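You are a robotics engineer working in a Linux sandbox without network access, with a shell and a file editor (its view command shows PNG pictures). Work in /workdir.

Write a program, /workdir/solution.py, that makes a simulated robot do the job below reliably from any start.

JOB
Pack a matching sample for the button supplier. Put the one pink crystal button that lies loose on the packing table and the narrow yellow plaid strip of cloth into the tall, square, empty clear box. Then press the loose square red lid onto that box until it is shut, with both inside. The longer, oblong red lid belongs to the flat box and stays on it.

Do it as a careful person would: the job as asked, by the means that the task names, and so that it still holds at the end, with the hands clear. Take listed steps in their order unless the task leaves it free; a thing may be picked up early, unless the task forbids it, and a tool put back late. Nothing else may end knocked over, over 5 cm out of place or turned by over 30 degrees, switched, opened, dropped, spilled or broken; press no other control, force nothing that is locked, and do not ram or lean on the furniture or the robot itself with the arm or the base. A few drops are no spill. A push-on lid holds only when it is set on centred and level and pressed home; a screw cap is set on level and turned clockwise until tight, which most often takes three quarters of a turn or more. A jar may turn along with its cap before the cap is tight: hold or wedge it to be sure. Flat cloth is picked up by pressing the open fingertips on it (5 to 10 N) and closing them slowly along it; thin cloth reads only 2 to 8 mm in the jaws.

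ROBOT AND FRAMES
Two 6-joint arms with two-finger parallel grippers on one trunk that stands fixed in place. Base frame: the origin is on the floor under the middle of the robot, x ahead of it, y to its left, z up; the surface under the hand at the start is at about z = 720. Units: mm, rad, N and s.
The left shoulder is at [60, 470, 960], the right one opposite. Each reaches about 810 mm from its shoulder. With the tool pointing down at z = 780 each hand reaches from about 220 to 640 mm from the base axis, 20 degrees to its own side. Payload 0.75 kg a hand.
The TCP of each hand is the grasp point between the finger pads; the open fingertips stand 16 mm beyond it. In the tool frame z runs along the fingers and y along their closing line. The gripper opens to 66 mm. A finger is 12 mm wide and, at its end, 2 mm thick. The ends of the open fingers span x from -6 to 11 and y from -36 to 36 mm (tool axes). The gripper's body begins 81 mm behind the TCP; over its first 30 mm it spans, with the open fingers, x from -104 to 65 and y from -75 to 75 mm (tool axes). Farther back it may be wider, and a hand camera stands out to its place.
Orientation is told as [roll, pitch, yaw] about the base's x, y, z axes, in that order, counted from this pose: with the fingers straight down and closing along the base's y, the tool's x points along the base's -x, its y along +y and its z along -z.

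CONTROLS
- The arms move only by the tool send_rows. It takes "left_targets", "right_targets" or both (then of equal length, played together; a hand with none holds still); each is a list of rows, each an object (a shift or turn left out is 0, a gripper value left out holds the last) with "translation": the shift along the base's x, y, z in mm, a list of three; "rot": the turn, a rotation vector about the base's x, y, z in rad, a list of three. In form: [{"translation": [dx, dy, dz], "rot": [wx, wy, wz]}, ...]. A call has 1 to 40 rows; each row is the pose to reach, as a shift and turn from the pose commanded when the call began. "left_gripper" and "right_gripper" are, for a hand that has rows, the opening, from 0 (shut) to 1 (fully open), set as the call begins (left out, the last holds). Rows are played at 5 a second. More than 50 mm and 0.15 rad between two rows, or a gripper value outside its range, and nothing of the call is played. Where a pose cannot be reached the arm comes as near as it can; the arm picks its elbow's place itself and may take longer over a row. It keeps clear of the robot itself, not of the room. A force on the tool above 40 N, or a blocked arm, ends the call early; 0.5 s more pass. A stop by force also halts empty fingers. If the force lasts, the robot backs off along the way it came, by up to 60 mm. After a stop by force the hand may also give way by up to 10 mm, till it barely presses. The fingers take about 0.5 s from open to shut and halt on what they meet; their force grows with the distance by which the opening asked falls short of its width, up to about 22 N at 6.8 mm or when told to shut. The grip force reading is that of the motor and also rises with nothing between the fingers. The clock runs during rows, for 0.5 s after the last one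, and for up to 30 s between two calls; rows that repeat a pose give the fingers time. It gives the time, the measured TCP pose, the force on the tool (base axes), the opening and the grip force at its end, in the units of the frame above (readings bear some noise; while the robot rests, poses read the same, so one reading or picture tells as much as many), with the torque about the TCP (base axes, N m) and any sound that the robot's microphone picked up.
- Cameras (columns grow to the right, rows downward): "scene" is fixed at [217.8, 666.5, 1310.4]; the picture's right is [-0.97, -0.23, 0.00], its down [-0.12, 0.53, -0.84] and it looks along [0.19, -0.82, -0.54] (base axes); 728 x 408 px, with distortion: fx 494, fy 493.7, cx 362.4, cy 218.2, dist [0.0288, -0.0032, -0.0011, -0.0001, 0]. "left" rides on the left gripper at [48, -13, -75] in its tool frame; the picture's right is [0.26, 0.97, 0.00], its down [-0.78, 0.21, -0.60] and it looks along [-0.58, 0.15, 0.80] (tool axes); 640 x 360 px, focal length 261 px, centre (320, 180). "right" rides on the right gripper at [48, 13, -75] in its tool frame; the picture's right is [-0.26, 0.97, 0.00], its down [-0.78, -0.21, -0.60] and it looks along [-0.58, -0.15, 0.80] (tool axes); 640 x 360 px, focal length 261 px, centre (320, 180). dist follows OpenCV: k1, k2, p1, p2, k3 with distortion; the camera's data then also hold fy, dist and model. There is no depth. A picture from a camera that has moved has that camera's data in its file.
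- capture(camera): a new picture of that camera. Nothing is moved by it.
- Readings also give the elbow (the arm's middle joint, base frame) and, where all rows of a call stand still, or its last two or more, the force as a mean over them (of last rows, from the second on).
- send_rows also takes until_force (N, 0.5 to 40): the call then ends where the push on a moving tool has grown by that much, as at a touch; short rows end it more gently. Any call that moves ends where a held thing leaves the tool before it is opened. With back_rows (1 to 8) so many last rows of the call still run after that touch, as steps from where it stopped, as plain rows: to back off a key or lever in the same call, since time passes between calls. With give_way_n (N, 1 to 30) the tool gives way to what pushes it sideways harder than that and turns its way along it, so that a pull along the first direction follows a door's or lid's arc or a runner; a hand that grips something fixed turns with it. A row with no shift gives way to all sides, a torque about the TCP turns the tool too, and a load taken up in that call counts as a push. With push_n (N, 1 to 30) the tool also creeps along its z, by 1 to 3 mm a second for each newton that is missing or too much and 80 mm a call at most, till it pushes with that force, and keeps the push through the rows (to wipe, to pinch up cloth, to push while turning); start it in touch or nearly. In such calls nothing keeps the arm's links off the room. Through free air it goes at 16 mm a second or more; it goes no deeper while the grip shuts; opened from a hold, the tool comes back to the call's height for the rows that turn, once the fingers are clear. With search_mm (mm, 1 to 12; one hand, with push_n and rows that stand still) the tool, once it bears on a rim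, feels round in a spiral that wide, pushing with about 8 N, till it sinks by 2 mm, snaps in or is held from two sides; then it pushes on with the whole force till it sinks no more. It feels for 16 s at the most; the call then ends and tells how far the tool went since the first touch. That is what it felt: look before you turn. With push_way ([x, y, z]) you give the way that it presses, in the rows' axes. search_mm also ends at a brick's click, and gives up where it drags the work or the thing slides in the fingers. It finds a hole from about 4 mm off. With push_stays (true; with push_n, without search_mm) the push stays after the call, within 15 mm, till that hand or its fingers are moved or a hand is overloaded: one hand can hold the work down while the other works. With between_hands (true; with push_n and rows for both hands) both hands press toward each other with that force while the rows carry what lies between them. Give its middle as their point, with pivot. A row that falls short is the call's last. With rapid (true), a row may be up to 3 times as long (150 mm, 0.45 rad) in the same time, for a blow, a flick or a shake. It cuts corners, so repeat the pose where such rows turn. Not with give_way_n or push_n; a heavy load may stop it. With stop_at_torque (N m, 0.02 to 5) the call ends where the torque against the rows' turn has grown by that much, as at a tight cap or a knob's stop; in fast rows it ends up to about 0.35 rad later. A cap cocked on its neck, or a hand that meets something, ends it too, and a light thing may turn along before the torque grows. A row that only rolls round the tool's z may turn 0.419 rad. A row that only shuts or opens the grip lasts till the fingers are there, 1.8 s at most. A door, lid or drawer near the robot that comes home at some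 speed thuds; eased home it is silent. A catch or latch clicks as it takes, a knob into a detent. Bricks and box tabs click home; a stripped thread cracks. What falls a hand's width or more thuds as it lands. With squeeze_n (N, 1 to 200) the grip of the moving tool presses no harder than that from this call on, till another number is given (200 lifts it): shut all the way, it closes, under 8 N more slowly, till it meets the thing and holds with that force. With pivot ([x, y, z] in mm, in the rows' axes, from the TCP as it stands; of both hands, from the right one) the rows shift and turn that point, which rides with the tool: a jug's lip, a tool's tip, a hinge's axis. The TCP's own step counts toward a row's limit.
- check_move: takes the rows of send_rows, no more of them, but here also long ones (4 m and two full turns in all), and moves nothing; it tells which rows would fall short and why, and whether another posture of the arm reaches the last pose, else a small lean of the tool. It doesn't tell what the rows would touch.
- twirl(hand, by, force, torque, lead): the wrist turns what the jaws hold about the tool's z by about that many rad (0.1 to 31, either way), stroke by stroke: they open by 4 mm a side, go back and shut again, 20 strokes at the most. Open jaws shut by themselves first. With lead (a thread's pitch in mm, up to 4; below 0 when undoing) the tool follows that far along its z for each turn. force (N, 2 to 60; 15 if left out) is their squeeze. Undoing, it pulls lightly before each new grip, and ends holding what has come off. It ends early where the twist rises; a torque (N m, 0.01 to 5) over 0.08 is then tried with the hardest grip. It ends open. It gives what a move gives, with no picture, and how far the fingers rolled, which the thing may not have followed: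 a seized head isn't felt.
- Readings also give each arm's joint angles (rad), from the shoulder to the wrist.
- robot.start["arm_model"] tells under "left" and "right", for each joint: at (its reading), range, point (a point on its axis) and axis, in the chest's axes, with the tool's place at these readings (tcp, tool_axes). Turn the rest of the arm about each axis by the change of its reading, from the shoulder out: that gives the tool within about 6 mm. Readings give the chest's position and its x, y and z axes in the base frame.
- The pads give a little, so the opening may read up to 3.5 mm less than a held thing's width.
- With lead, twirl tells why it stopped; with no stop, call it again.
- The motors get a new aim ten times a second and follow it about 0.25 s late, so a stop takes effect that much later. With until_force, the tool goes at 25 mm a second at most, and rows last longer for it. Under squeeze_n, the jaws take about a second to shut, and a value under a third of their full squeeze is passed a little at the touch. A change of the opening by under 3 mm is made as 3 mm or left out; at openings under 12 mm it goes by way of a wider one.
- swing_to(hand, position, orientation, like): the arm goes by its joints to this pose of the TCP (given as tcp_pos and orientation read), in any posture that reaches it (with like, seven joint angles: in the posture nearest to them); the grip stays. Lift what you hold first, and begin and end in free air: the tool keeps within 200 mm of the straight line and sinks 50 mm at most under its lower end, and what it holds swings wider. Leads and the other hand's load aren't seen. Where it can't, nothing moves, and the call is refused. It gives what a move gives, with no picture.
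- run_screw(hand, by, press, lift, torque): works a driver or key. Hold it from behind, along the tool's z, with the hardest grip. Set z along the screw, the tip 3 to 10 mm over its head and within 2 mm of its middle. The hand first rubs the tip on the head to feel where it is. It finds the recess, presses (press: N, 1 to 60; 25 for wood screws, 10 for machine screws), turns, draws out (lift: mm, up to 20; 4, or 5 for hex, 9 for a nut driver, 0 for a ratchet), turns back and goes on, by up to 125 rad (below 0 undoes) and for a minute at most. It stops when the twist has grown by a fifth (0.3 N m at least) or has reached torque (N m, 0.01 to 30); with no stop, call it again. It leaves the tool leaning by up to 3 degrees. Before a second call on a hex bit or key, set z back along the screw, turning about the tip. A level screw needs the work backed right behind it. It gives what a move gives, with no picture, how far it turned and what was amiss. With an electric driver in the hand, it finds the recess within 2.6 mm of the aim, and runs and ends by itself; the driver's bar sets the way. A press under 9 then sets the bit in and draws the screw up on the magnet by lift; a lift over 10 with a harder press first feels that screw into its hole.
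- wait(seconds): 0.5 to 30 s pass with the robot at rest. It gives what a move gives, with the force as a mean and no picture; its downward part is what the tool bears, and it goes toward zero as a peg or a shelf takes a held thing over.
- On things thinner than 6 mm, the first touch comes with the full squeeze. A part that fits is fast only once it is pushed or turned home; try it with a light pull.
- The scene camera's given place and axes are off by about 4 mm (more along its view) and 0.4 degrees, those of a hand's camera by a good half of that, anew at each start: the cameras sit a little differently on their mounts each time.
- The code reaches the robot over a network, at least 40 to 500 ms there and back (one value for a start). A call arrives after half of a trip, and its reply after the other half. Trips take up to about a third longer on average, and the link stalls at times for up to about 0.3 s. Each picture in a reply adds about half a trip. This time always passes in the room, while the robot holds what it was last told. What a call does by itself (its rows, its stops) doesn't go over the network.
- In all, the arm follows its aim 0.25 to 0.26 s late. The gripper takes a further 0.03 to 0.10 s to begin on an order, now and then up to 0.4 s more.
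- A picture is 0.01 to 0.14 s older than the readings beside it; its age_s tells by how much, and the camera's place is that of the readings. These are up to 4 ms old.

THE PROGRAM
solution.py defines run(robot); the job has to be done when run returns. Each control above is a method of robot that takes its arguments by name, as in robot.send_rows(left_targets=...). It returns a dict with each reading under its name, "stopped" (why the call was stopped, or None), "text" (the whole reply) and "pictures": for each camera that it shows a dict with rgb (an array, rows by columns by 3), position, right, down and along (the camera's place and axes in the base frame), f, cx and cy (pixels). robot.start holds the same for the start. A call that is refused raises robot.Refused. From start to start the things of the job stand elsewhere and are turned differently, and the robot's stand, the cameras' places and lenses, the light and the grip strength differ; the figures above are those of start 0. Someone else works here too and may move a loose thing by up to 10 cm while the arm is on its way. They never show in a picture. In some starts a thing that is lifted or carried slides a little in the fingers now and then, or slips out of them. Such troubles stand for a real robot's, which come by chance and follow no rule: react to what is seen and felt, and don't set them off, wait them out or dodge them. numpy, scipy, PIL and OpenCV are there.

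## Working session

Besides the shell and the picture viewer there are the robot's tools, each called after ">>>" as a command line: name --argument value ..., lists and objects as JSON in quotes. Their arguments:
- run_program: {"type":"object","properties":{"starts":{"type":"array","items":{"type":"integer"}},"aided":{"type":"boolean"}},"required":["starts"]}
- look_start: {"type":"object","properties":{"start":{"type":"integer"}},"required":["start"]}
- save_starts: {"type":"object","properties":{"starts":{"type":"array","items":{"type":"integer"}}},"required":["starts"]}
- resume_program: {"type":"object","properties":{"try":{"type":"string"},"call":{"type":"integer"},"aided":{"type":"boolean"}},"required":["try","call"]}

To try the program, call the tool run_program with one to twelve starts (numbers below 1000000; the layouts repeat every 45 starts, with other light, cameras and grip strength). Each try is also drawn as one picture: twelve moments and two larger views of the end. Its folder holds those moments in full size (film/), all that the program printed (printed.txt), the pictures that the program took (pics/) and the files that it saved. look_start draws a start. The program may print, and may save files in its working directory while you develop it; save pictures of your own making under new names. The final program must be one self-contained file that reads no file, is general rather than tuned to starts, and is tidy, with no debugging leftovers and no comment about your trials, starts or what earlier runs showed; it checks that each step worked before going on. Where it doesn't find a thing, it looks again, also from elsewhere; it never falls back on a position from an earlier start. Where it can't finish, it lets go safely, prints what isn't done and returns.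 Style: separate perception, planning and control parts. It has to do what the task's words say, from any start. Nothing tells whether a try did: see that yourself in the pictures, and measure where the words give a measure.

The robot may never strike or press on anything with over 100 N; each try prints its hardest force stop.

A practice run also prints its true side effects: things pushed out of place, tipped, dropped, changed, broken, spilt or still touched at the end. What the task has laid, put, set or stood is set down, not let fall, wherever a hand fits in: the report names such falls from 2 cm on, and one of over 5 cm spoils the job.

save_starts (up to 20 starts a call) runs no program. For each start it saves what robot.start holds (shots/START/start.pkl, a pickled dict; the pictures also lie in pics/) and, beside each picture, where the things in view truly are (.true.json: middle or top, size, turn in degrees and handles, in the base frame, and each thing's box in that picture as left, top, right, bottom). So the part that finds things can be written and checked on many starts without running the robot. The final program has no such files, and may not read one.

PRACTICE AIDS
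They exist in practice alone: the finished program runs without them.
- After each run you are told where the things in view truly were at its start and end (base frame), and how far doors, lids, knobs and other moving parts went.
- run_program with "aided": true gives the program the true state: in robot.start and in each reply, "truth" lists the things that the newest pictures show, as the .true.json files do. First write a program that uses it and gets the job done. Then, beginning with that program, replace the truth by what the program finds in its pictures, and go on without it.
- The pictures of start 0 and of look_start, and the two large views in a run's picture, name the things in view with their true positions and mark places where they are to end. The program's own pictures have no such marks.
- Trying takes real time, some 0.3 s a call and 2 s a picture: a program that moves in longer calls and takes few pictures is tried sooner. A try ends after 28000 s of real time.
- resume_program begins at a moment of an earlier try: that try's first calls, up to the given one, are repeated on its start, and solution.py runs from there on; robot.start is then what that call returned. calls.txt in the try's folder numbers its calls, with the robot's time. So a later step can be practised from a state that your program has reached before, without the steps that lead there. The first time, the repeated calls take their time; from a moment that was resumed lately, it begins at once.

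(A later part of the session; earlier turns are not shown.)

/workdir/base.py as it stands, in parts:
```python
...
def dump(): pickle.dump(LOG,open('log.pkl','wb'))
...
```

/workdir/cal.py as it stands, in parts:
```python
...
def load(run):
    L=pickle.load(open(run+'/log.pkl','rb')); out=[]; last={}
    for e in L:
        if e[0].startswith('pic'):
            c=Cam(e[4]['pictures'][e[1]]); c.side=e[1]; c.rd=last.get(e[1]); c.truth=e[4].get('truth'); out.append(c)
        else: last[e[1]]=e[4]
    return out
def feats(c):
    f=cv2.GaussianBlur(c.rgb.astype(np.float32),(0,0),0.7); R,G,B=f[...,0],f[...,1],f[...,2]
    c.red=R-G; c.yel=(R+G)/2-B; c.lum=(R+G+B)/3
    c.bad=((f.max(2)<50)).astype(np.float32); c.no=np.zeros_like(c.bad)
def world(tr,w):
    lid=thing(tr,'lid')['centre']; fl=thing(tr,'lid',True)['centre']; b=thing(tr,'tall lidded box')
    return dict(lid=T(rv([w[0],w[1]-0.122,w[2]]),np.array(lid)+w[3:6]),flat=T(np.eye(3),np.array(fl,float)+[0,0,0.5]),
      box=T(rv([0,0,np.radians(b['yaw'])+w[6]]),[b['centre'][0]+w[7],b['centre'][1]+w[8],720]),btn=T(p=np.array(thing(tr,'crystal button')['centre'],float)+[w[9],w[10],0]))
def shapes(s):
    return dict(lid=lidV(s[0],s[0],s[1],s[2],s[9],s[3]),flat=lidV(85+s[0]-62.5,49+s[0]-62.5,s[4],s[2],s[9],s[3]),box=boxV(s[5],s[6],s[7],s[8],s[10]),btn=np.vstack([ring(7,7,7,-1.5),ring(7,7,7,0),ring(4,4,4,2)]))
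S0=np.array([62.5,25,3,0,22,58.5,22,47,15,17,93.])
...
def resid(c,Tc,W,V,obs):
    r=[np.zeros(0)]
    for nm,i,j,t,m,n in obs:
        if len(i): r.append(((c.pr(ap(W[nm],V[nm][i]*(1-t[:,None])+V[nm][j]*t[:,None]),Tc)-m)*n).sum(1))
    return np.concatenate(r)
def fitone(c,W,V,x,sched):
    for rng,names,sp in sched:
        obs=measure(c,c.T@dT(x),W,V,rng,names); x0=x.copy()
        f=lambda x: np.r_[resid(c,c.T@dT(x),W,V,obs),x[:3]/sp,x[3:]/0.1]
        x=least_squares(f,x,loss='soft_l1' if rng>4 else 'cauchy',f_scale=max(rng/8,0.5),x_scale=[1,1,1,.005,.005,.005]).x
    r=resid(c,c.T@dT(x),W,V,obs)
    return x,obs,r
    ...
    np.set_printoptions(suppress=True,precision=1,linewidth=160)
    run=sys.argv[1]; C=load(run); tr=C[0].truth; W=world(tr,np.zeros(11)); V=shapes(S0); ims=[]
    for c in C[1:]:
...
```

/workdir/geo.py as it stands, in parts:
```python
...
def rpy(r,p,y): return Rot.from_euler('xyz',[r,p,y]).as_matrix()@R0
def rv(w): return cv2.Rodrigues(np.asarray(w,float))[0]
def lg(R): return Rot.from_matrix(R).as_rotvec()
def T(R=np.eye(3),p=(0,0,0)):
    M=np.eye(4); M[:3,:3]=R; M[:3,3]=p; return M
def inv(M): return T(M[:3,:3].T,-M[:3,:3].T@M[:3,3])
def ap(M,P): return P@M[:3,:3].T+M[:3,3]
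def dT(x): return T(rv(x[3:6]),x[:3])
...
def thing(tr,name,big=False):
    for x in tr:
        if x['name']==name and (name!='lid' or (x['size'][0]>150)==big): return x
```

View /workdir/v/a.png

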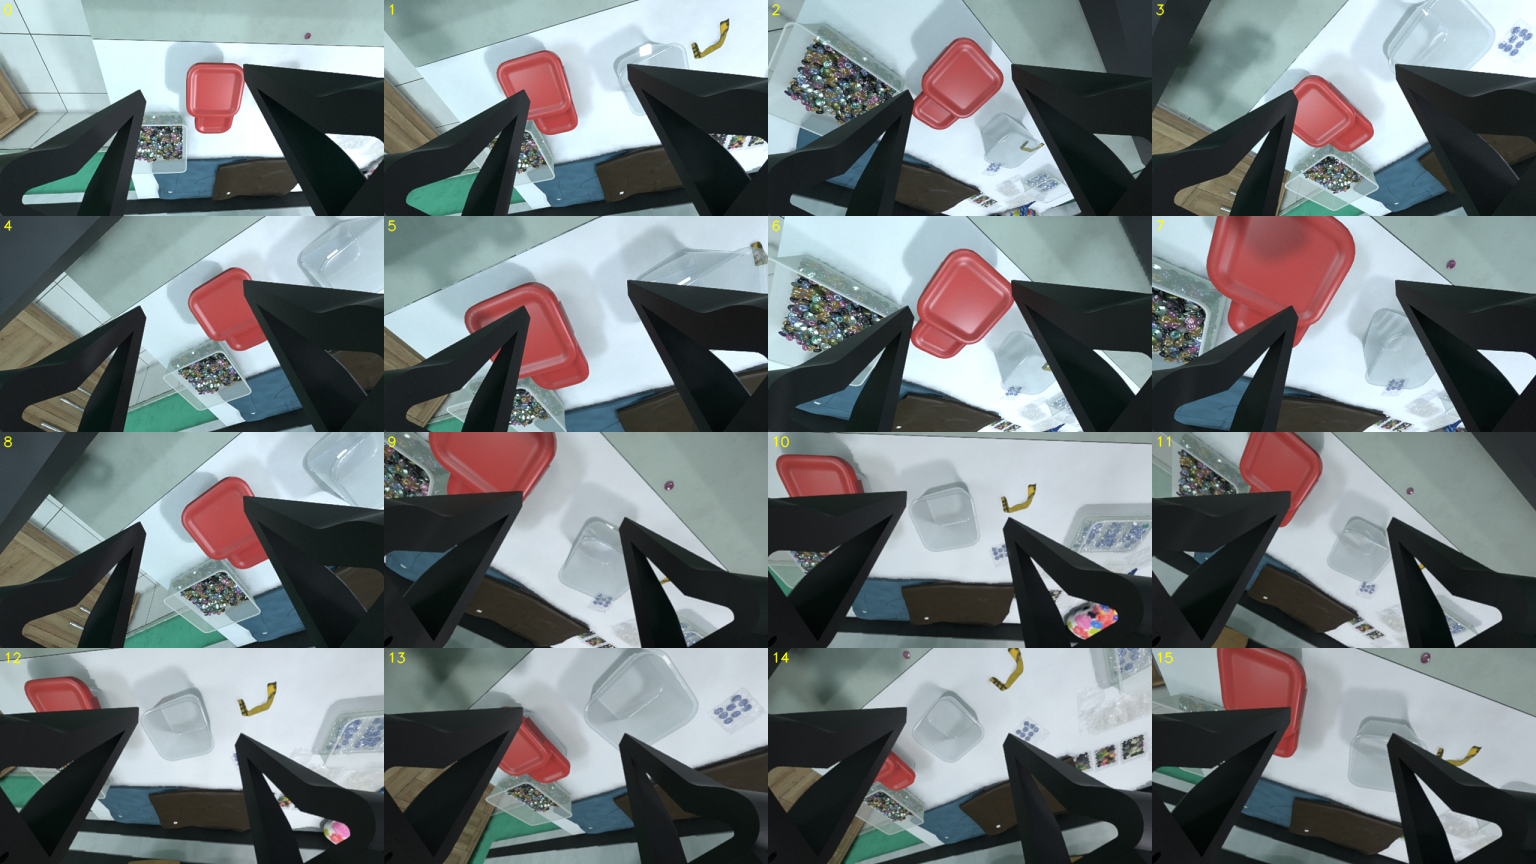

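```bash
cd /workdir; cat >> geo.py <<'E'
def truth0(run):
    import json,re
    s=int(re.search(r'start(\d+)',run).group(1))%45
    tr=json.load(open(f'/workdir/shots/{s}/pics/000_scene.true.json'))['things']
    l=thing(tr,'lid')['centre']
    if thing(tr,'lid',True) is None: tr.append(dict(name='lid',size=[170,98,17],centre=[l[0]+43,l[1]+10,779.]))
    return tr
E
sed -i 's/tr=C\[0\].truth;/tr=truth0(run);/' cal.py; python3 cal.py runs/007_start13 | sed -n '1~2p'
```

```text
r [ 290.3 -198.2 1018.4] dp [-12.5  -3.4   0.8] dR [ 3.   2.9 -4.1] tool [-3.8  1.6  4.1] [33, 14, 0, 18] 0.18
r [ 324.6 -167.4  876.5] dp [-4.7 -3.4  1.3] dR [ 2.5  3.  -5.7] tool [-3.4  1.6  5.8] [47, 14, 9, 28] 0.15
r [ 336.8 -111.5  924.6] dp [-4.7 -3.7  5.4] dR [ 3.2  4.1 -4.9] tool [-1.9  4.8  4.9] [51, 15, 27] 0.11
r [ 362.9 -203.7  975.2] dp [-5.  -3.7  6.6] dR [ 2.6  3.2 -4.3] tool [-4.1 -1.1  4.2] [53, 11, 47, 0] 0.20
r [ 291.8 -208.6  985.2] dp [-9.9 -1.9  3.2] dR [ 2.6  3.5 -5. ] tool [-3.4  1.4  5.6] [34, 8, 12, 22] 0.19
r [ 324.2 -174.   992.7] dp [-9.4 -2.7  2.1] dR [ 2.8  3.  -4.3] tool [-4.   0.9  4.3] [41, 13, 20, 17] 0.21
r [ 289.1 -132.   987.9] dp [-10.4  -4.9   2.9] dR [ 3.1  3.4 -4.3] tool [-2.1  4.1  4.2] [35, 13, 41] 0.16
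r [ 328.6 -220.5  996.8] dp [-7.  -3.3  6.6] dR [ 2.6  3.4 -4.5] tool [-4.3 -0.2  4.5] [40, 13, 34, 0] 0.19
r [ 349.5 -187.   913.1] dp [-4.4 -4.5  3.5] dR [ 2.7  3.4 -5.4] tool [-4.  -0.1  5.6] [49, 18, 28, 0] 0.17
r [ 366.7 -184.8  930.2] dp [-4.5 -3.8  3.6] dR [ 2.8  3.2 -4.9] tool [-4.3 -0.8  4.8] [56, 15, 36, 0] 0.18
r [ 336.6 -172.6  922.2] dp [-6.7 -3.4  1.1] dR [ 2.8  2.9 -5.1] tool [-3.8  0.6  5.3] [51, 11, 14, 24] 0.14
r [ 323.8 -135.7  916.1] dp [-10.5  -0.3  -0.3] dR [ 1.2  1.5 -4.9] tool [-1.4  1.2  4.9] [45, 15, 28] 0.18
r [ 307.5 -124.2  960.1] dp [-7.7 -3.9  4.1] dR [ 3.1  3.7 -4.7] tool [-1.8  4.6  4.6] [40, 10, 29] 0.12
l [368.4  82.  929.8] dp [-6.5 -2.  -2. ] dR [-1.8 -1.6  2.8] tool [ 1.9 -1.4 -2.8] [13, 81] 0.28
l [382.7 145.1 974.1] dp [ 0.4 -0.6 -0. ] dR [-2.2  0.3  2.4] tool [ 1.7 -1.4 -2.5] [0, 8, 78] 0.21
l [342.1 117.6 985.8] dp [-9.7  1.4 -2.8] dR [-2.5 -1.7  2.1] tool [ 2.  -2.3 -2.1] [23, 1, 57] 0.21
l [382.9 143.5 912.5] dp [-0.1 -0.5  0.4] dR [-2.   0.   2.5] tool [ 1.6 -1.4 -2.4] [15, 8, 84] 0.13
l [334.3 122.6 998.1] dp [-6.   1.7 -2.5] dR [-2.6 -0.8  1.8] tool [ 2.3 -1.4 -1.8] [30, 1, 61] 0.20
l [343.7 142.1 981.4] dp [-6.6  2.3 -3.3] dR [-2.8 -1.2  1.9] tool [ 1.9 -2.3 -2. ] [22, 3, 70] 0.18
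l [363.5 157.3 988. ] dp [-2.1 -3.2  1.1] dR [-1.3 -0.1  2.6] tool [ 1.  -1.  -2.6] [0, 14, 53, 12] 0.17
l [ 337.6  164.9 1008.6] dp [-9.1 -4.9 -1. ] dR [-1.1 -1.5  2.4] tool [-0.1 -1.9 -2.3] [15, 8, 59] 0.23
l [ 373.9  171.8 1009.6] dp [-10.6  -4.4   3.1] dR [-1.  -1.5  3. ] tool [-0.5 -1.8 -3. ] [1, 21, 57, 13] 0.23
l [401.3 175.6 937. ] dp [ 0.7 -0.5  0.6] dR [-2.   0.   2.4] tool [ 0.8 -1.9 -2.3] [9, 15, 67, 22] 0.30
l [405.3 171.7 910.6] dp [0.9 0.  1.3] dR [-1.9  0.1  2.5] tool [ 0.9 -1.8 -2.4] [8, 11, 73, 24] 0.27
l [378.9 135.1 974.6] dp [-9.8 -5.9 -0.5] dR [-0.7 -2.3  2.5] tool [-0.8 -2.3 -2.4] [18, 10, 70] 0.16
l [346.8 126.9 921.2] dp [-7.1 -2.6 -3.6] dR [-1.4 -2.1  2.5] tool [ 0.8 -2.4 -2.5] [22, 6, 73] 0.16
```

```bash
cd /workdir; (python3 cal.py runs/007_start18 | sed -n '1~5p') & (python3 cal.py runs/007_start19 | sed -n '1~5p' > /tmp/o); wait; echo; cat /tmp/o
cat > ba.py <<'E'
from cal import *
np.set_printoptions(suppress=True,precision=2,linewidth=170)
runs=['runs/007_start13','runs/007_start18','runs/007_start19']
D=[]
for k,run in enumerate(runs):
    C=load(run)[1:]; F=pickle.load(open(run+'/fit.pkl','rb'))
    for c,(x,obs) in zip(C,F): feats(c); c.x=x; c.k=k; D.append(c)
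TR=[truth0(r) for r in runs]
g=np.r_[S0,np.zeros(33),0,0]
sig=np.r_[[1,5,3,2,5,1,5,5,5,1,.5],np.tile([.02,.02,.01,.3,.3,.3,.006,.3,.3,.3,.3],3),1e-3,1e-3]; g0=g.copy()
def parts(g,k): return world(TR[k],g[11+11*k:22+11*k]),shapes(g[:11])
for it in range(5):
    H=np.diag(1/sig**2); b=-(g-g0)/sig**2; keep=[]; meds=[]
    PW=[[parts(g,k)]+[parts(g+np.eye(len(g))[i]*sig[i]*.01,k) if (i<11 or 11+11*k<=i<22+11*k) else None for i in range(len(g))] for k in range(3)]
    for c in D:
        W,V=PW[c.k][0]; c.x,obs,r=fitone(c,W,V,c.x,[(3,('lid','flat','box','btn'),10),(2,('lid','flat','box','btn'),10)])
        c.obs=obs; Tc=c.T@dT(c.x); w=1/(1+(r/0.4)**2)/0.5**2; meds.append(np.median(abs(r)))
        Jg=np.array([(resid(c,Tc,*PW[c.k][1+i],obs)-r)/(sig[i]*.01) if PW[c.k][1+i] else r*0 for i in range(len(g))]).T
        e=np.array([.01]*3+[1e-4]*3); Jx=np.array([(resid(c,c.T@dT(c.x+np.eye(6)[i]*e[i]),W,V,obs)-r)/e[i] for i in range(6)]).T
        A=Jx.T@(w[:,None]*Jx)+np.diag([.01]*3+[100]*3); B=Jg.T@(w[:,None]*Jx); c.info=A
        H+=Jg.T@(w[:,None]*Jg)-B@np.linalg.solve(A,B.T); b-=Jg.T@(w*r)
    g=g+np.linalg.solve(H,b); print(it,np.mean(meds),g[:11])
print(g[11:44].reshape(3,11)*[57.3,57.3,57.3,1,1,1,57.3,1,1,1,1]); print(np.sqrt(np.diag(np.linalg.inv(H)))[:11])
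pickle.dump([dict(k=c.k,side=c.side,T=c.T,x=c.x,info=c.info,rd={a:b for a,b in c.rd.items() if a!='truth'}) for c in D],open('ba.pkl','wb'))
E
time python3 ba.py
```

```text
r [ 288.3 -246.1 1013.6] dp [  3.5 -12.5  -1. ] dR [-4.3 -0.1 -1.6] tool [4.  1.5 1.6] [23, 14, 1, 20] 0.22
r [ 340.4 -173.8  911.1] dp [ 6.1 -8.4 -1.7] dR [-4.1  0.8 -0.7] tool [2.4 3.4 0.4] [63, 14, 46, 21] 0.15
r [ 325.5 -228.7  993.2] dp [  5.  -10.3   0.3] dR [-4.5  0.5 -1.5] tool [3.5 2.9 1.5] [38, 16, 23, 19] 0.19
r [ 337.8 -114.1  884.4] dp [  8.  -10.7   8.7] dR [-4.   1.3 -0.5] tool [4.1 1.2 0.5] [42, 11, 56] 0.20
r [ 338.3 -222.7  919.4] dp [ 5.7 -9.2 -0.5] dR [-4.2  0.9 -0.8] tool [3.  3.2 0.7] [46, 15, 32, 19] 0.15
r [ 327.6 -166.   946.1] dp [ 6.3 -9.  -0.2] dR [-4.6  0.3 -1.3] tool [3.7 2.8 1. ] [53, 13, 44, 26] 0.18
l [322.4  16.6 979.8] dp [-3.   0.9 -0.9] dR [-2.2 -0.6  1.3] tool [ 1.9 -1.2 -1.3] [27, 4, 54, 22] 0.14
l [359.   -8.6 949.3] dp [-1.4 -1.8  0.3] dR [-2.3 -0.1  1.1] tool [ 0.9 -2.  -1.2] [19, 14, 57] 0.22
l [ 333.9   52.  1004.5] dp [-19.5  -9.7  -1.4] dR [-0.2 -3.7  2.9] tool [-2.  -3.3 -2.7] [9, 14, 55, 0] 0.21
l [322.2 -46.5 928.4] dp [ 0.2 -1.1  2.1] dR [-1.7  0.3  1.4] tool [ 1.5 -0.1 -1.7] [32, 6, 49, 24] 0.19
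l [337.8  15.6 939.8] dp [-2.2  2.6 -2.8] dR [-2.9 -1.1  1.1] tool [ 2.5 -1.9 -1.1] [31, 3, 70, 0] 0.19

r [ 290.3 -199.8 1015.8] dp [-2.5  0.3  2.4] dR [-2.5 -3.2  5.3] tool [ 3.4 -2.1 -5.4] [36, 11, 1, 0] 0.15
r [336.8 -99.1 908.5] dp [-2.1  2.6 -0.6] dR [-2.2 -4.1  5.6] tool [ 3.5 -1.2 -6.2] [44, 11, 39, 0] 0.17
r [ 323.3 -177.3  993.7] dp [-0.4  0.3  1.2] dR [-1.9 -2.9  5.1] tool [ 3.2 -1.2 -5.1] [35, 11, 17, 0] 0.14
r [331.1 -36.5 882.3] dp [0.  4.5 1.5] dR [-2.2 -2.3  5.2] tool [ 2.1 -2.3 -5.2] [27, 13, 43, 29] 0.37
r [ 333.8 -170.2  923.2] dp [-0.2 -0.1 -0.8] dR [-1.6 -3.1  5.9] tool [ 2.9 -1.4 -6. ] [46, 12, 20, 0] 0.13
r [320.9 -93.7 944.2] dp [-0.5  1.9  1.3] dR [-1.8 -3.1  5.4] tool [ 2.8 -1.3 -5.7] [51, 8, 38, 0] 0.15
l [318.2 104.7 986.2] dp [-23.2  17.  -12.2] dR [ 1.8 -4.8 -2.7] tool [-3.  -4.2  2.7] [23, 2, 68, 20] 0.29
l [374.8  33.6 948.2] dp [ 1.3 10.2  4.4] dR [ 4.3  1.8 -2.9] tool [-0.5  4.7  2.8] [14, 24, 90] 0.19
l [ 312.7  154.1 1008. ] dp [-3.6  6.9 -6. ] dR [ 3.7  0.  -2.6] tool [-2.9  2.2  2.7] [0, 13, 68, 18] 0.20
l [325.6   6.1 943.1] dp [ 1.3 11.9 -6. ] dR [ 3.2 -0.2 -3.6] tool [-2.9  0.3  3.9] [33, 5, 66, 20] 0.19
l [322.6 118.8 924. ] dp [-2.9  8.8 -6.5] dR [ 3.3 -0.6 -2.7] tool [-3.4  0.4  2.6] [2, 1, 79, 19] 0.28
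0 0.20637699147249486 [62.3  26.47  1.44 -0.13 24.37 58.74 23.78 47.73 17.17 16.4  93.29]
1 0.2024003410314096 [62.14 27.64  1.1  -0.35 26.79 58.94 25.22 48.4  19.26 16.18 93.13]
2 0.16516071166705534 [61.97 28.24  1.95 -0.5  28.34 59.   25.99 48.76 20.4  16.49 92.55]
3 0.13142977191260388 [61.8  28.41  2.55 -0.56 28.97 58.99 26.28 48.91 20.98 16.86 92.1 ]
4 0.11707284151907019 [61.7  28.48  2.69 -0.61 29.23 59.   26.39 49.   21.27 17.05 91.91]
[[ 1.31  0.56  0.12  0.06 -0.24 -0.06 -0.14  0.04  0.52 -0.36  0.14]
 [ 1.13  0.46  0.12  0.1  -0.05 -0.17  0.03 -0.01  0.32 -0.22  0.07]
 [ 1.12  0.42  0.16 -0.25 -0.26 -0.    0.51 -0.6   0.16 -0.54  0.34]]
[0.04 0.05 0.2  0.03 0.11 0.03 0.07 0.04 0.1  0.13 0.07]
real	0m20.938s
user	0m20.344s
sys	0m0.781s
```

```bash
cd /workdir; sed -i 's/range(5):/range(10):/' ba.py; python3 ba.py | tail -5; cat > kin.py <<'E'
from geo import *
J=[0,1,3,4,5,6]
class Kin:
    def __init__(s,start,side):
        m=start['arm_model'][side]; s.at=np.array(m['at'])[J]; s.pt=np.array(m['point'])[J]+[0,0,960]; s.ax=np.array(m['axis'])[J]
        s.ax/=np.linalg.norm(s.ax,axis=1)[:,None]
        u,_,v=np.linalg.svd(np.array(m['tool_axes']).T); s.T0=T(u@v,np.array(m['tcp'])+[0,0,960])
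    def fk(s,q,full=False):
        M=np.eye(4); P=[];A=[]
        for i in range(6):
            P.append(ap(M,s.pt[i])); A.append(M[:3,:3]@s.ax[i])
            R=rv(s.ax[i]*(q[i]-s.at[i])); M=M@T(R,s.pt[i]-R@s.pt[i])
        return (M@s.T0,np.array(P),np.array(A)) if full else M@s.T0
E
cat > jm.py <<'E'
from kin import *
np.set_printoptions(suppress=True,precision=2,linewidth=190)
D=pickle.load(open('ba.pkl','rb'))
for k,s in enumerate((13,18,19)):
  st=pickle.load(open(f'shots/{s}/start.pkl','rb'))
  for side in ('right','left'):
    K=Kin(st,side); d=[e for e in D if e['k']==k and e['side']==side]
    for e in d:
        e['q']=np.array(e['rd'][side+'_joint angles'])[J]; e['F'],P,A=K.fk(e['q'],True)
        e['Tt']=T(rpy(*e['rd'][side+'_orientation']),e['rd'][side+'_tcp_pos']); e['mount']=inv(e['Tt'])@e['T']
        g=np.array([0,0,-1.]); tcp=e['F'][:3,3]; hand=tcp-110*e['F'][:3,2]-15*e['F'][:3,0]
        ms=[(0.8,(P[1]+P[2])/2,1),(0.8,(P[2]+P[4])/2,2),(1.0,hand,5)]
        e['tau']=np.array([sum(m*9.8*np.dot(np.cross(c-P[i],g),A[i])/1000 for m,c,l in ms if l>=i) for i in range(6)])
        e['L']=np.linalg.cholesky(e['info']).T
    print(s,side,'fk-read',np.abs([e['F'][:3,3]-e['Tt'][:3,3] for e in d]).max(0), 'mount',np.mean([e['mount'][:3,3] for e in d],0),np.std([e['mount'][:3,3] for e in d],0))
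    def err(p,e):
        dq=p[:6]+p[12:18]*e['tau']
        Tc=K.fk(e['q']+dq)@inv(e['F'])@e['T']@dT(p[6:12])
        M=inv(e['T']@dT(e['x']))@Tc
        return np.r_[M[:3,3],lg(M[:3,:3])]
    for nm,sg in (('off',np.r_[[.1]*6,[2]*3,[.005]*3,[1e-6]*6]),('off+sag',np.r_[[.1]*6,[2]*3,[.005]*3,[.02]*6])):
        f=lambda p:np.r_[np.concatenate([e['L']@err(p,e) for e in d]),p/sg]
        p=least_squares(f,np.zeros(18),loss='soft_l1',f_scale=2,x_scale=sg).x
        E=np.array([err(p,e) for e in d]); c=np.array([np.linalg.norm(e['L']@x) for e,x in zip(d,E)])
        print('  ',nm,'off',np.degrees(p[:6]),'m',p[6:9],np.degrees(p[9:12]),'sag',np.degrees(p[12:]),'\n       chi',np.median(c).round(1),'med',np.median(abs(E),0)*[1,1,1,57,57,57])
E
python3 jm.py
```

```text
9 0.10952212324568703 [61.62 28.57  2.97 -0.68 29.38 59.03 26.48 49.09 21.47 17.28 91.75]
[[ 1.32  0.52  0.12  0.09 -0.23 -0.11 -0.14  0.12  0.47 -0.17  0.05]
 [ 1.17  0.46  0.1   0.13  0.   -0.2  -0.01  0.15  0.37 -0.01  0.2 ]
 [ 1.2   0.39  0.12 -0.23 -0.21 -0.03  0.45 -0.36  0.17 -0.22  0.41]]
[0.04 0.05 0.19 0.03 0.1  0.03 0.07 0.04 0.1  0.12 0.07]
13 right fk-read [0.6  0.64 0.82] mount [ 47.45  13.02 -73.83] [0.21 0.19 0.17]
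   off off [-1.49 -0.37  0.09  4.22  0.74  1.84] m [-2.68 -1.09 -1.  ] [0.2  0.09 0.28] sag [ 0.  0.  0. -0.  0.  0.] 
       chi 5.8 med [0.56 1.01 0.43 0.16 0.08 0.03]
   off+sag off [-1.48 -0.9   0.4   4.21  0.7   1.88] m [-2.4  -1.65  0.58] [0.28 0.04 0.21] sag [ 0.    0.03 -0.04  0.    0.33  0.77] 
       chi 5.5 med [0.62 1.04 0.31 0.13 0.08 0.08]
13 left fk-read [0.42 0.76 0.74] mount [ 48.33 -12.26 -75.96] [0.26 0.33 0.12]
   off off [-0.31 -0.43  0.71  1.44 -1.38  1.58] m [ 2.71  0.61 -1.23] [ 0.12 -0.05 -0.26] sag [-0.  0. -0.  0. -0.  0.] 
       chi 4.0 med [0.34 0.67 0.24 0.11 0.05 0.04]
   off+sag off [-0.34 -0.99  1.57  1.44 -1.21  1.52] m [ 2.11 -0.5   0.75] [ 0.09  0.01 -0.26] sag [ 0.    0.04 -0.21  0.67  0.47  0.84] 
       chi 3.7 med [0.25 0.55 0.23 0.1  0.04 0.04]
18 right fk-read [0.54 0.56 0.72] mount [ 47.61  12.21 -73.95] [0.26 0.17 0.14]
   off off [-0.18  1.07 -1.6  -2.67  3.82  1.9 ] m [1.14 5.12 2.93] [ 0.55 -0.27 -0.46] sag [ 0. -0.  0. -0.  0.  0.] 
       chi 15.6 med [1.21 1.31 0.82 0.21 0.21 0.11]
   off+sag off [-0.14  3.38 -2.5  -2.65  3.85  2.01] m [-0.77  6.19 -1.9 ] [ 0.2  -0.05 -0.29] sag [ 0.   -0.2   0.1  -1.27 -0.33 -0.19] 
       chi 6.3 med [0.43 0.78 0.34 0.16 0.06 0.06]
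18 left fk-read [0.92 0.58 0.76] mount [ 46.93 -12.42 -75.95] [0.24 0.45 0.23]
   off off [-0.06 -0.92  0.97  0.89 -1.06  1.43] m [ 0.76 -0.03  4.43] [-0.16 -0.25 -0.26] sag [-0.  0. -0.  0. -0.  0.] 
       chi 4.7 med [0.82 0.65 0.25 0.11 0.12 0.05]
   off+sag off [-0.06 -1.92  3.76  0.9  -1.13  1.44] m [ 0.49 -0.73  6.37] [-0.16 -0.23 -0.22] sag [ 0.    0.08 -0.61  0.57  0.87 -0.4 ] 
       chi 3.9 med [0.85 0.34 0.25 0.07 0.13 0.04]
19 right fk-read [0.61 0.72 0.89] mount [ 48.19  12.87 -73.79] [0.2  0.28 0.15]
   off off [ 1.15  0.28 -0.2  -2.89 -0.3  -3.35] m [ 0.26  1.45 -1.06] [ 0.05 -0.12 -0.35] sag [-0.  0. -0.  0. -0.  0.] 
       chi 7.6 med [0.75 1.31 0.55 0.27 0.14 0.09]
   off+sag off [ 1.13  0.46 -0.06 -2.88 -0.24 -3.37] m [ 0.23  1.8  -1.74] [ 0.08 -0.09 -0.33] sag [ 0.   -0.01 -0.05 -0.08 -0.33  0.33] 
       chi 7.3 med [0.63 1.42 0.51 0.27 0.12 0.1 ]
19 left fk-read [0.69 0.44 0.96] mount [ 47.91 -13.39 -76.1 ] [0.37 0.19 0.17]
   off off [-0.87  0.62 -0.93 -0.62  3.12 -4.39] m [ 0.39 -0.47  2.63] [0.5  0.3  0.21] sag [ 0. -0.  0. -0.  0. -0.] 
       chi 8.7 med [0.63 1.06 0.73 0.2  0.11 0.07]
   off+sag off [-0.88  2.27 -1.96 -0.61  3.07 -4.52] m [ 1.45  0.98 -1.77] [ 0.23  0.15 -0.06] sag [-0.   -0.11  0.16 -0.13  0.23 -1.72] 
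       chi 5.9 med [0.73 0.44 0.19 0.1  0.1  0.04]
```

```bash
cd /workdir; cat > jm2.py <<'E'
from kin import *
np.set_printoptions(suppress=True,precision=2,linewidth=190)
D=pickle.load(open('ba.pkl','rb'))
for k,s in enumerate((13,18,19)):
  st=pickle.load(open(f'shots/{s}/start.pkl','rb'))
  for side in ('right','left'):
    K=Kin(st,side); d=[e for e in D if e['k']==k and e['side']==side]; prev=None
    for e in d:
        e['q']=np.array(e['rd'][side+'_joint angles'])[J]; e['F'],P,A=K.fk(e['q'],True)
        e['dir']=np.tanh((e['q']-prev)/0.02) if prev is not None else np.zeros(6); prev=e['q']
        g=np.array([0,0,-1.]); tcp=e['F'][:3,3]; hand=tcp-110*e['F'][:3,2]-15*e['F'][:3,0]
        ms=[(0.8,(P[1]+P[2])/2,1),(0.8,(P[2]+P[4])/2,2),(1.0,hand,5)]
        e['tau']=np.array([sum(m*9.8*np.dot(np.cross(c-P[i],g),A[i])/1000 for m,c,l in ms if l>=i) for i in range(6)])
        F=np.array(e['rd'][side+'_mean force']); M=np.array(e['rd'][side+'_moment'])
        e['tr']=np.array([np.dot(np.cross(tcp-P[i],F)/1000+M,A[i]) for i in range(6)])
        e['L']=np.linalg.cholesky(e['info']).T
    print(s,side,'fric',np.median([abs(e['tr']) for e in d],0))
    for nm,key,sk in (('dir',lambda e:e['dir'],.01),('tr',lambda e:e['tr'],.01),('sgn',lambda e:np.tanh(e['tau']/0.05),.01),('q',lambda e:e['q']-K.at,.03)):
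        def err(p,e):
            dq=p[:6]+p[12:18]*e['tau']+p[18:]*key(e)
            Tc=K.fk(e['q']+dq)@inv(e['F'])@e['T']@dT(p[6:12])
            M=inv(e['T']@dT(e['x']))@Tc
            return np.r_[M[:3,3],lg(M[:3,:3])]
        sg=np.r_[[.1]*6,[2]*3,[.005]*3,[1e-6,.002,.002,.005,.005,.005],[sk]*6]
        f=lambda p:np.r_[np.concatenate([e['L']@err(p,e) for e in d]),p/sg]
        p=least_squares(f,np.zeros(24),loss='soft_l1',f_scale=2,x_scale=sg,max_nfev=30).x
        c=np.array([np.linalg.norm(e['L']@err(p,e)) for e in d])
        print('  ',nm,'chi',np.median(c).round(1),'k',np.degrees(p[18:]),'sag',np.degrees(p[13:18]))
E
python3 jm2.py
```

```text
13 right fric [0.27 1.18 5.23 0.14 3.48 0.02]
   dir chi 4.6 k [ 0.04  0.01  0.01  0.    0.01 -0.01] sag [ 0.03 -0.06  0.02  0.4   0.04]
   tr chi 4.9 k [-0.1  -0.   -0.   -0.02  0.    0.3 ] sag [ 0.03 -0.02  0.06  0.18  0.01]
   sgn chi 5.7 k [ 0.   -0.01  0.   -0.01 -0.03  0.31] sag [ 0.03 -0.04 -0.04  0.27  0.  ]
   q chi 4.1 k [0.71 0.08 0.01 0.38 0.06 0.04] sag [ 0.03 -0.05 -0.44  0.42  0.12]
13 left fric [0.11 1.3  4.98 0.1  3.62 0.03]
   dir chi 3.7 k [-0.   -0.03 -0.03  0.01  0.01  0.02] sag [ 0.03 -0.15  0.56  0.21  0.07]
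   tr chi 3.6 k [ 0.07  0.   -0.01  0.03  0.01 -0.3 ] sag [ 0.02 -0.1   0.49  0.09  0.11]
   sgn chi 3.6 k [ 0.   -0.01  0.02  0.01  0.69  0.08] sag [ 0.03 -0.18  0.42  0.14  0.  ]
   q chi 3.5 k [ 0.04  0.08 -0.19 -0.38 -0.23  0.05] sag [-0.02 -0.19  0.25  0.24  0.04]
18 right fric [0.17 1.21 5.22 0.1  3.26 0.02]
   dir chi 6.1 k [ 0.   -0.02 -0.01  0.01  0.01 -0.01] sag [-0.19  0.09 -1.12 -0.2  -0.02]
   tr chi 6.7 k [ 0.06 -0.    0.   -0.15 -0.    0.35] sag [-0.21  0.03 -0.21  0.12 -0.  ]
   sgn chi 7.0 k [-0.    0.03 -0.02 -0.13 -0.16 -0.46] sag [-0.2   0.1  -0.04 -0.29 -0.01]
   q chi 5.8 k [-0.25 -1.64  0.12 -0.39 -0.74 -0.16] sag [ 0.13  0.08 -1.01 -0.57 -0.02]
18 left fric [0.22 2.89 3.51 0.11 3.16 0.04]
   dir chi 3.7 k [-0.    0.   -0.01  0.01  0.   -0.02] sag [ 0.06 -0.16  0.32  0.12 -0.07]
   tr chi 3.7 k [ 0.02 -0.    0.   -0.01  0.    0.37] sag [ 0.05 -0.14  0.46  0.17 -0.2 ]
   sgn chi 3.8 k [-0.   -0.02  0.02 -0.01  0.99 -0.04] sag [ 0.08 -0.25  0.55  0.09  0.01]
   q chi 3.7 k [ 0.07  0.69 -0.24 -1.94  0.06 -0.05] sag [-0.11 -0.03  0.49  0.28  0.1 ]
19 right fric [0.16 1.34 5.52 0.08 3.68 0.03]
   dir chi 7.3 k [-0.01  0.    0.01 -0.04 -0.01 -0.01] sag [-0.   -0.02 -0.04 -0.43  0.02]
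   tr chi 6.8 k [ 0.1   0.    0.01  0.02 -0.03  0.4 ] sag [-0.01 -0.15 -0.16  0.05  0.03]
   sgn chi 7.4 k [ 0.    0.   -0.   -0.01  0.16  0.08] sag [-0.01 -0.03  0.26 -0.46  0.  ]
   q chi 6.8 k [-0.18 -1.08  0.22 -0.26 -0.28 -0.01] sag [ 0.25 -0.05  0.06 -0.47  0.06]
19 left fric [0.16 1.51 5.24 0.1  3.71 0.02]
   dir chi 4.9 k [ 0.01 -0.   -0.05  0.02  0.01 -0.01] sag [-0.14  0.1  -0.26  0.12 -0.1 ]
   tr chi 4.8 k [-0.06  0.01  0.    0.08  0.01 -0.49] sag [-0.14  0.14 -0.14  0.15 -0.02]
   sgn chi 5.8 k [-0.    0.02 -0.02 -0.03 -0.16 -0.16] sag [-0.11  0.15  0.2   0.29  0.  ]
   q chi 5.9 k [-0.11 -0.67 -0.01 -0.95  0.14 -0.02] sag [ 0.01  0.04 -0.29  0.33 -0.17]
```

```bash
cd /workdir
cat > h.py <<'E'
import time
SH={'left':np.array([60,470,960.]),'right':np.array([60,-470,960.])}
LOG=[]
def dump(): pickle.dump(LOG,open('log.pkl','wb'))
def snap(robot,cam,tag=''):
    c=robot.capture(camera=cam); LOG.append(('pic:'+tag,cam,0,0,c)); return c
def leaned(side,p,yaw,lean):
    d=np.array(p,float)-SH[side]; az=np.arctan2(d[1],d[0])
    return rv(np.array([np.sin(az),-np.cos(az),0])*lean)@rpy(0,0,yaw)
class Arm:
    def __init__(s,robot,side,off,start):
        s.r=robot; s.side=side; s.rd=robot.start; s.K=Kin(start,side); s.off=np.radians(off); s.cmd=s.read(); s.bias=np.zeros(3)
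    def q(s): return np.array(s.rd[s.side+'_joint angles'])[J]
    def read(s): return T(rpy(*s.rd[s.side+'_orientation']),s.rd[s.side+'_tcp_pos'])
    def true(s): q=s.q(); return s.K.fk(q+s.off)@inv(s.K.fk(q))@s.read()
    def toread(s,G):
        q=s.q()+s.off
        for _ in range(60):
            F,P,A=s.K.fk(q,True); e=np.r_[G[:3,3]-F[:3,3],200*lg(G[:3,:3]@F[:3,:3].T)]
            Jm=np.vstack([np.cross(A,F[:3,3]-P).T,200*A.T]); d=np.linalg.solve(Jm.T@Jm+25*np.eye(6),Jm.T@e); q=q+d*min(1,0.3/max(abs(d).max(),1e-9))
        return s.K.fk(q-s.off)
    def send(s,C,grip=None,step=40,rstep=0.12,hold=0,**kw):
        d=C[:3,3]-s.cmd[:3,3]; w=lg(C[:3,:3]@s.cmd[:3,:3].T)
        n=int(min(40-hold,max(1,np.ceil(np.linalg.norm(d)/step),np.ceil(np.linalg.norm(w)/rstep))))
        rows=[dict(translation=(d*k/n).tolist(),rot=(w*k/n).tolist()) for k in range(1,n+1)]; rows+=[rows[-1]]*hold
        a={s.side+'_targets':rows}
        if grip is not None: a[s.side+'_gripper']=grip
        s.rd=s.r.send_rows(**a,**kw); s.cmd=C; LOG.append(('',s.side,C,0,s.rd)); return s.rd
    def go(s,p,R,tag='',fix=0,**kw):
        G=T(R,p); C0=s.toread(G); s.send(C0,**kw)
        for _ in range(fix):
            M=s.read(); e=C0[:3,3]-M[:3,3]
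            if np.linalg.norm(e)<0.8: break
            s.send(T(C0[:3,:3]@M[:3,:3].T@s.cmd[:3,:3],s.cmd[:3,3]+e),hold=1)
        s.show(tag,G)
    def by(s,d,tag='',w=(0,0,0),**kw):
        s.send(T(rv(w)@s.cmd[:3,:3],s.cmd[:3,3]+d),**kw); s.show(tag)
    def show(s,tag,G=None):
        rd=s.rd; k=s.side; M=s.true()
        print(f"{tag} {k[0]} t={rd['time_s']} tip={ap(M,np.array([5,0,16.])).round(1)} cmd-read={(s.cmd[:3,3]-s.read()[:3,3]).round(1)}",'' if G is None else f"e={(M[:3,3]-G[:3,3]).round(1)} r={np.degrees(lg(M[:3,:3]@G[:3,:3].T)).round(1)}",f"F={rd[k+'_force']} op={rd[k+'_opening']} ff={rd[k+'_finger_force']}",rd['stopped'] or '', *[l for l in rd['text'].split('\n') if not l.startswith(('left_','right_','time_s','chest','left joints','right joints'))])
    def tip(s,p,R,tag='',**kw): s.go(np.array(p,float)-R@[5,0,16.],R,tag,**kw)
def tell(robot,*names,cam='scene'):
    c=snap(robot,cam)
    for n in names:
        x=thing(c['truth'],n); print('   ',n,x and [x.get(k) for k in ('centre','yaw','tilt','foot_top_z','top_z') if k in x])
    return c
OFF13=dict(right=[-1.49,-0.37,0.09,4.22,0.74,1.84],left=[-0.31,-0.43,0.71,1.44,-1.38,1.58])
E
cat > mk.sh <<'E'
#!/bin/bash
(cat geo.py; grep -v '^from geo' kin.py; cat h.py; cat $1) > solution.py
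E
chmod +x mk.sh
cat > e3.py <<'E'
def run(robot):
    L=Arm(robot,'left',OFF13['left'],robot.start); R=Arm(robot,'right',OFF13['right'],robot.start)
    lid=T(rv(np.radians([1.2,-6.5,0.1])),[397,-130,791])
    try:
        L.go([280,400,1000],rpy(0,0,0))
        Q=lid[:3,:3]@rpy(0,0,np.pi/2)
        R.tip(ap(lid,np.array([0,0,70.])),Q,'over',grip=0)
        for x,y in ((0,0),(30,0),(42,0),(48,0),(54,0),(58,0)):
            R.tip(ap(lid,np.array([x,y,25.])),Q,'a',fix=3,hold=1)
            for k in range(5):
                R.by([0,0,-6],'  d',step=3,hold=1); print('       in lid',ap(inv(lid)@R.true(),np.array([5,0,16.])).round(1))
            R.by([0,0,40],'up')
        tell(robot,'lid')
    finally: dump()
E
./mk.sh e3.py
```

```text
(no output)
```

>>> run_program --starts '[13]' --aided true

```text
start 13: the program ran to its end; ended at 73 s after 63 calls; force stops 0; side effects: none; picture: runs/008_start13/film.png
truly, at the start (base frame, mm): crystal button middle [287.0, 88.0, 723.0], turned -108.0 degrees; tall lidded box middle [440.0, 90.0, 766.0], turned 15.0 degrees; plaid strip middle [426.0, 247.0, 721.0], its own corners [[383.0, 273.0, 721.0], [416.0, 204.0, 724.0], [451.0, 218.0, 721.0], [445.0, 254.0, 721.0]], 100% lying open; lid middle [397.0, -130.0, 791.0], turned -90.0 degrees; lid middle [440.0, -120.0, 779.0], turned 0.0 degrees; flat button box middle [440.0, -120.0, 750.0], turned 0.0 degrees; square tub middle [590.0, -280.0, 754.0], turned -90.0 degrees
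truly, at the end (base frame, mm): crystal button middle [287.0, 88.0, 723.0], turned -108.0 degrees; tall lidded box middle [440.0, 90.0, 766.0], turned 15.0 degrees; plaid strip middle [426.0, 247.0, 721.0], its own corners [[383.0, 273.0, 721.0], [416.0, 204.0, 724.0], [451.0, 218.0, 721.0], [445.0, 254.0, 721.0]], 100% lying open; lid middle [437.0, -124.0, 779.0], turned 0.0 degrees; lid middle [388.0, -133.0, 790.0], turned -94.0 degrees; flat button box middle [437.0, -124.0, 750.0], turned 0.0 degrees; square tub middle [590.0, -280.0, 754.0], turned -90.0 degrees; lilac crystal button middle [475.0, 434.0, 728.0], turned 84.0 degrees; lilac crystal button middle [474.0, 449.0, 728.0], turned 55.0 degrees; lilac crystal button middle [484.0, 424.0, 729.0], turned 42.0 degrees; crystal button middle [473.0, 484.0, 727.0], turned -24.0 degrees; lilac crystal button middle [489.0, 437.0, 729.0], turned -66.0 degrees; lilac crystal button middle [488.0, 450.0, 730.0], turned 84.0 degrees; lilac crystal button middle [498.0, 426.0, 732.0], turned -13.0 degrees; crystal button middle [474.0, 499.0, 727.0], turned -37.0 degrees; narrow zip bag of seven lilac buttons middle [504.0, 438.0, 735.0], its own corners [[457.0, 461.0, 730.0], [460.0, 409.0, 729.0], [553.0, 414.0, 738.0], [549.0, 467.0, 739.0]], 100% lying open
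 23.9]
  d r t=45.9 tip=[ 443.3 -128.6  819.4] cmd-read=[2.4 3.1 7.1]  F=[11.1, 10.4, -0.3] op=0.0 ff=18.6 
       in lid [49.2  1.9 22.9]
  d r t=47.1 tip=[ 444.5 -127.   819.3] cmd-read=[1.4 1.5 1.1]  F=[7.6, 6.2, 2.2] op=0.0 ff=18.3 
       in lid [50.4  3.4 22.7]
  d r t=48.4 tip=[ 444.5 -127.3  816.4] cmd-read=[ 1.6  1.7 -2. ]  F=[4.2, 3.8, 3.5] op=0.0 ff=18.6 
       in lid [50.1  3.1 19.8]
  d r t=49.6 tip=[ 445.1 -126.9  814.5] cmd-read=[ 1.2  1.3 -6.1]  F=[2.3, 1.5, 4.8] op=0.0 ff=18.8 
       in lid [50.4  3.5 17.8]
up r t=50.4 tip=[ 439.6 -131.6  826.9] cmd-read=[ 5.4  6.1 21.6]  F=[-0.1, 0.4, -8.4] op=0.0 ff=18.7 
a r t=54.6 tip=[ 446.8 -130.4  819.8] cmd-read=[ 0.4  2.  -1.1] e=[-0.9  0.2 -2.1] r=[-0.1  0.  -0.4] F=[-0.2, -2.3, 1.5] op=0.0 ff=18.3 
  d r t=55.8 tip=[ 447.  -130.2  817.5] cmd-read=[ 0.4  1.8 -4.8]  F=[3.2, 3.4, 5.1] op=0.0 ff=18.1 
       in lid [52.7  0.2 20.7]
  d r t=57.0 tip=[ 447.  -130.3  813. ] cmd-read=[ 0.6  1.8 -6.3]  F=[2.7, 2.1, 5.7] op=0.0 ff=18.7 
       in lid [52.2  0.1 16.2]
  d r t=58.3 tip=[ 447.3 -130.1  806.4] cmd-read=[ 0.4  1.6 -5.7]  F=[0.2, 0.3, 6.9] op=0.0 ff=18.9 
       in lid [51.7  0.   9.6]
  d r t=59.5 tip=[ 449.2 -129.2  805.4] cmd-read=[ -1.4   0.7 -10.7]  F=[0.1, -1.1, 10.9] op=0.0 ff=18.5 
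       in lid [53.5  0.9  8.3]
  d r t=60.8 tip=[ 452.5 -128.3  805.5] cmd-read=[ -4.2  -0.4 -16.9]  F=[1.9, 0.2, 15.7] op=0.0 ff=18.4 
       in lid [56.8  1.9  8.1]
up r t=61.6 tip=[ 440.  -135.8  807.2] cmd-read=[ 6.7  7.2 21.7]  F=[-1.1, -1.0, -8.3] op=0.0 ff=18.2 
a r t=65.8 tip=[ 452.4 -128.9  821.2] cmd-read=[ 2.9  3.9 17.1] e=[ 0.6  1.6 -1.2] r=[0.  0.1 0.2] F=[15.9, 13.6, -6.5] op=0.0 ff=18.8 
  d r t=67.0 tip=[ 452.4 -129.1  820. ] cmd-read=[ 3.   4.  12.3]  F=[13.2, 11.9, -2.8] op=0.0 ff=18.8 
       in lid [58.3  1.4 22.5]
  d r t=68.2 tip=[ 453.3 -128.5  818.7] cmd-read=[2.3 3.4 7.5]  F=[10.4, 9.7, 0.1] op=0.0 ff=18.5 
       in lid [59.1  1.9 21.1]
  d r t=69.5 tip=[ 454.1 -128.8  816.3] cmd-read=[1.7 3.6 3.9]  F=[9.3, 8.3, 1.4] op=0.0 ff=18.5 
       in lid [59.6  1.6 18.6]
  d r t=70.7 tip=[ 455.5 -127.1  815.9] cmd-read=[ 0.6  2.  -1.7]  F=[4.9, 4.3, 4.2] op=0.0 ff=18.7 
       in lid [60.9  3.2 18. ]
  d r t=72.0 tip=[ 456.8 -126.2  814.6] cmd-read=[-0.6  1.  -6.5]  F=[3.0, 2.1, 6.2] op=0.0 ff=18.6 
       in lid [62.1  4.1 16.5]
up r t=72.8 tip=[ 449.2 -132.1  826.7] cmd-read=[ 5.8  7.  21.5]  F=[-0.3, -1.1, -8.4] op=0.0 ff=18.6 
    lid [[388.0, -133.0, 790.0], -94.0, 7, [773.0, 808.0]]
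```

```bash
cd /workdir; head -36 runs/008_start13/printed.txt | cut -c1-170
```

```text
 l t=2.0 tip=[272.4 398.4 988. ] cmd-read=[ 2.5  1.4 -3.9] e=[-2.5 -1.5  3.9] r=[-0.6  0.4  0.1] F=[10.1, -3.2, 4.3] op=66.0 ff=0.1 
over r t=5.5 tip=[ 385.9 -130.3  866.2] cmd-read=[ 2.7 -0.6 -5.4] e=[-2.8  1.1  5.7] r=[0.6 1.4 0.1] F=[1.5, 1.9, 5.1] op=0.0 ff=18.3 
a r t=9.8 tip=[ 393.8 -131.1  814.6] cmd-read=[ 0.2  1.1 -3.4] e=[-0.3 -0.6 -1.2] r=[ 0.1  0.2 -0.4] F=[2.3, 1.6, 2.6] op=0.0 ff=18.5 
  d r t=11.1 tip=[ 393.4 -131.3  810.9] cmd-read=[ 0.6  1.3 -5.7]  F=[-1.1, -1.6, 4.8] op=0.0 ff=18.6 
       in lid [-1.3 -0.9 20.2]
  d r t=12.3 tip=[ 394.2 -130.6  805.7] cmd-read=[ 0.   0.5 -6.5]  F=[1.8, 1.6, 4.9] op=0.0 ff=19.0 
       in lid [-1.1 -0.3 15. ]
  d r t=13.5 tip=[ 394.3 -130.6  800.4] cmd-read=[ 0.   0.4 -7.1]  F=[3.1, 1.7, 6.1] op=0.0 ff=18.6 
       in lid [-1.6 -0.4  9.6]
  d r t=14.8 tip=[ 394.8 -130.4  795.9] cmd-read=[-0.4  0.1 -8.7]  F=[1.1, 0.9, 8.7] op=0.0 ff=18.7 
       in lid [-1.6 -0.3  5.2]
  d r t=16.0 tip=[ 395.9 -128.9  795.8] cmd-read=[ -1.2  -1.3 -14.6]  F=[-2.6, -1.6, 14.3] op=0.0 ff=18.1 
       in lid [-0.6  1.2  4.9]
up r t=16.9 tip=[ 387.1 -137.8  804.5] cmd-read=[ 6.1  7.6 16.9]  F=[-0.8, -0.6, -8.9] op=0.0 ff=18.4 
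a r t=21.0 tip=[ 423.4 -130.6  816.6] cmd-read=[ 0.1  2.1 -0.2] e=[-0.6 -0.1 -2.6] r=[-0.1  0.  -0.1] F=[6.8, 6.0, 2.8] op=0.0 ff=18.4 
  d r t=22.3 tip=[ 423.3 -130.5  814.2] cmd-read=[ 0.3  2.  -3.8]  F=[4.6, 3.3, 3.3] op=0.0 ff=18.1 
       in lid [28.8 -0.1 20.1]
  d r t=23.5 tip=[ 424.4 -129.4  810.6] cmd-read=[-0.5  0.8 -6.2]  F=[2.8, 2.8, 5.6] op=0.0 ff=19.1 
       in lid [29.4  0.9 16.4]
  d r t=24.8 tip=[ 423.9 -129.7  805.1] cmd-read=[ 0.1  1.1 -6.7]  F=[2.1, 2.4, 6.3] op=0.0 ff=18.9 
       in lid [28.3  0.5 11. ]
  d r t=26.0 tip=[ 424.  -129.9  800. ] cmd-read=[ 0.1  1.  -7.6]  F=[0.9, 0.1, 6.8] op=0.0 ff=18.8 
       in lid [27.8  0.2  5.9]
  d r t=27.2 tip=[ 425.5 -128.4  799.6] cmd-read=[ -1.2  -0.4 -13.2]  F=[-1.1, -1.7, 12.8] op=0.0 ff=18.4 
       in lid [29.3  1.7  5.3]
up r t=28.1 tip=[ 417.4 -135.8  807.3] cmd-read=[ 5.5  7.  19.3]  F=[-1.4, -0.2, -8.5] op=0.0 ff=18.0 
a r t=32.2 tip=[ 436.1 -130.2  819.7] cmd-read=[-0.4  1.1 -6.1] e=[ 0.1  0.3 -0.9] r=[ 0.  -0.2 -0.1] F=[-0.7, -2.8, 3.6] op=0.0 ff=18.6 
  d r t=33.5 tip=[ 436.  -130.2  814.3] cmd-read=[-0.3  1.  -6.6]  F=[2.7, 2.6, 5.1] op=0.0 ff=18.9 
       in lid [41.4  0.2 18.7]
  d r t=34.7 tip=[ 436.1 -130.1  808.2] cmd-read=[-0.2  0.8 -6.5]  F=[3.6, 2.4, 5.9] op=0.0 ff=18.7 
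       in lid [40.8  0.2 12.7]
  d r t=36.0 tip=[ 435.7 -130.4  801.6] cmd-read=[ 0.2  1.1 -5.9]  F=[0.4, 0.2, 5.5] op=0.0 ff=18.1 
       in lid [39.6 -0.3  6.2]
  d r t=37.2 tip=[ 437.7 -129.   800.9] cmd-read=[ -1.6  -0.4 -11.3]  F=[5.2, 5.2, 13.8] op=0.0 ff=18.4 
       in lid [41.5  1.1  5.2]
  d r t=38.4 tip=[ 439.3 -128.   801.1] cmd-read=[ -2.9  -1.5 -17.5]  F=[2.5, 2.7, 16.4] op=0.0 ff=18.1 
```

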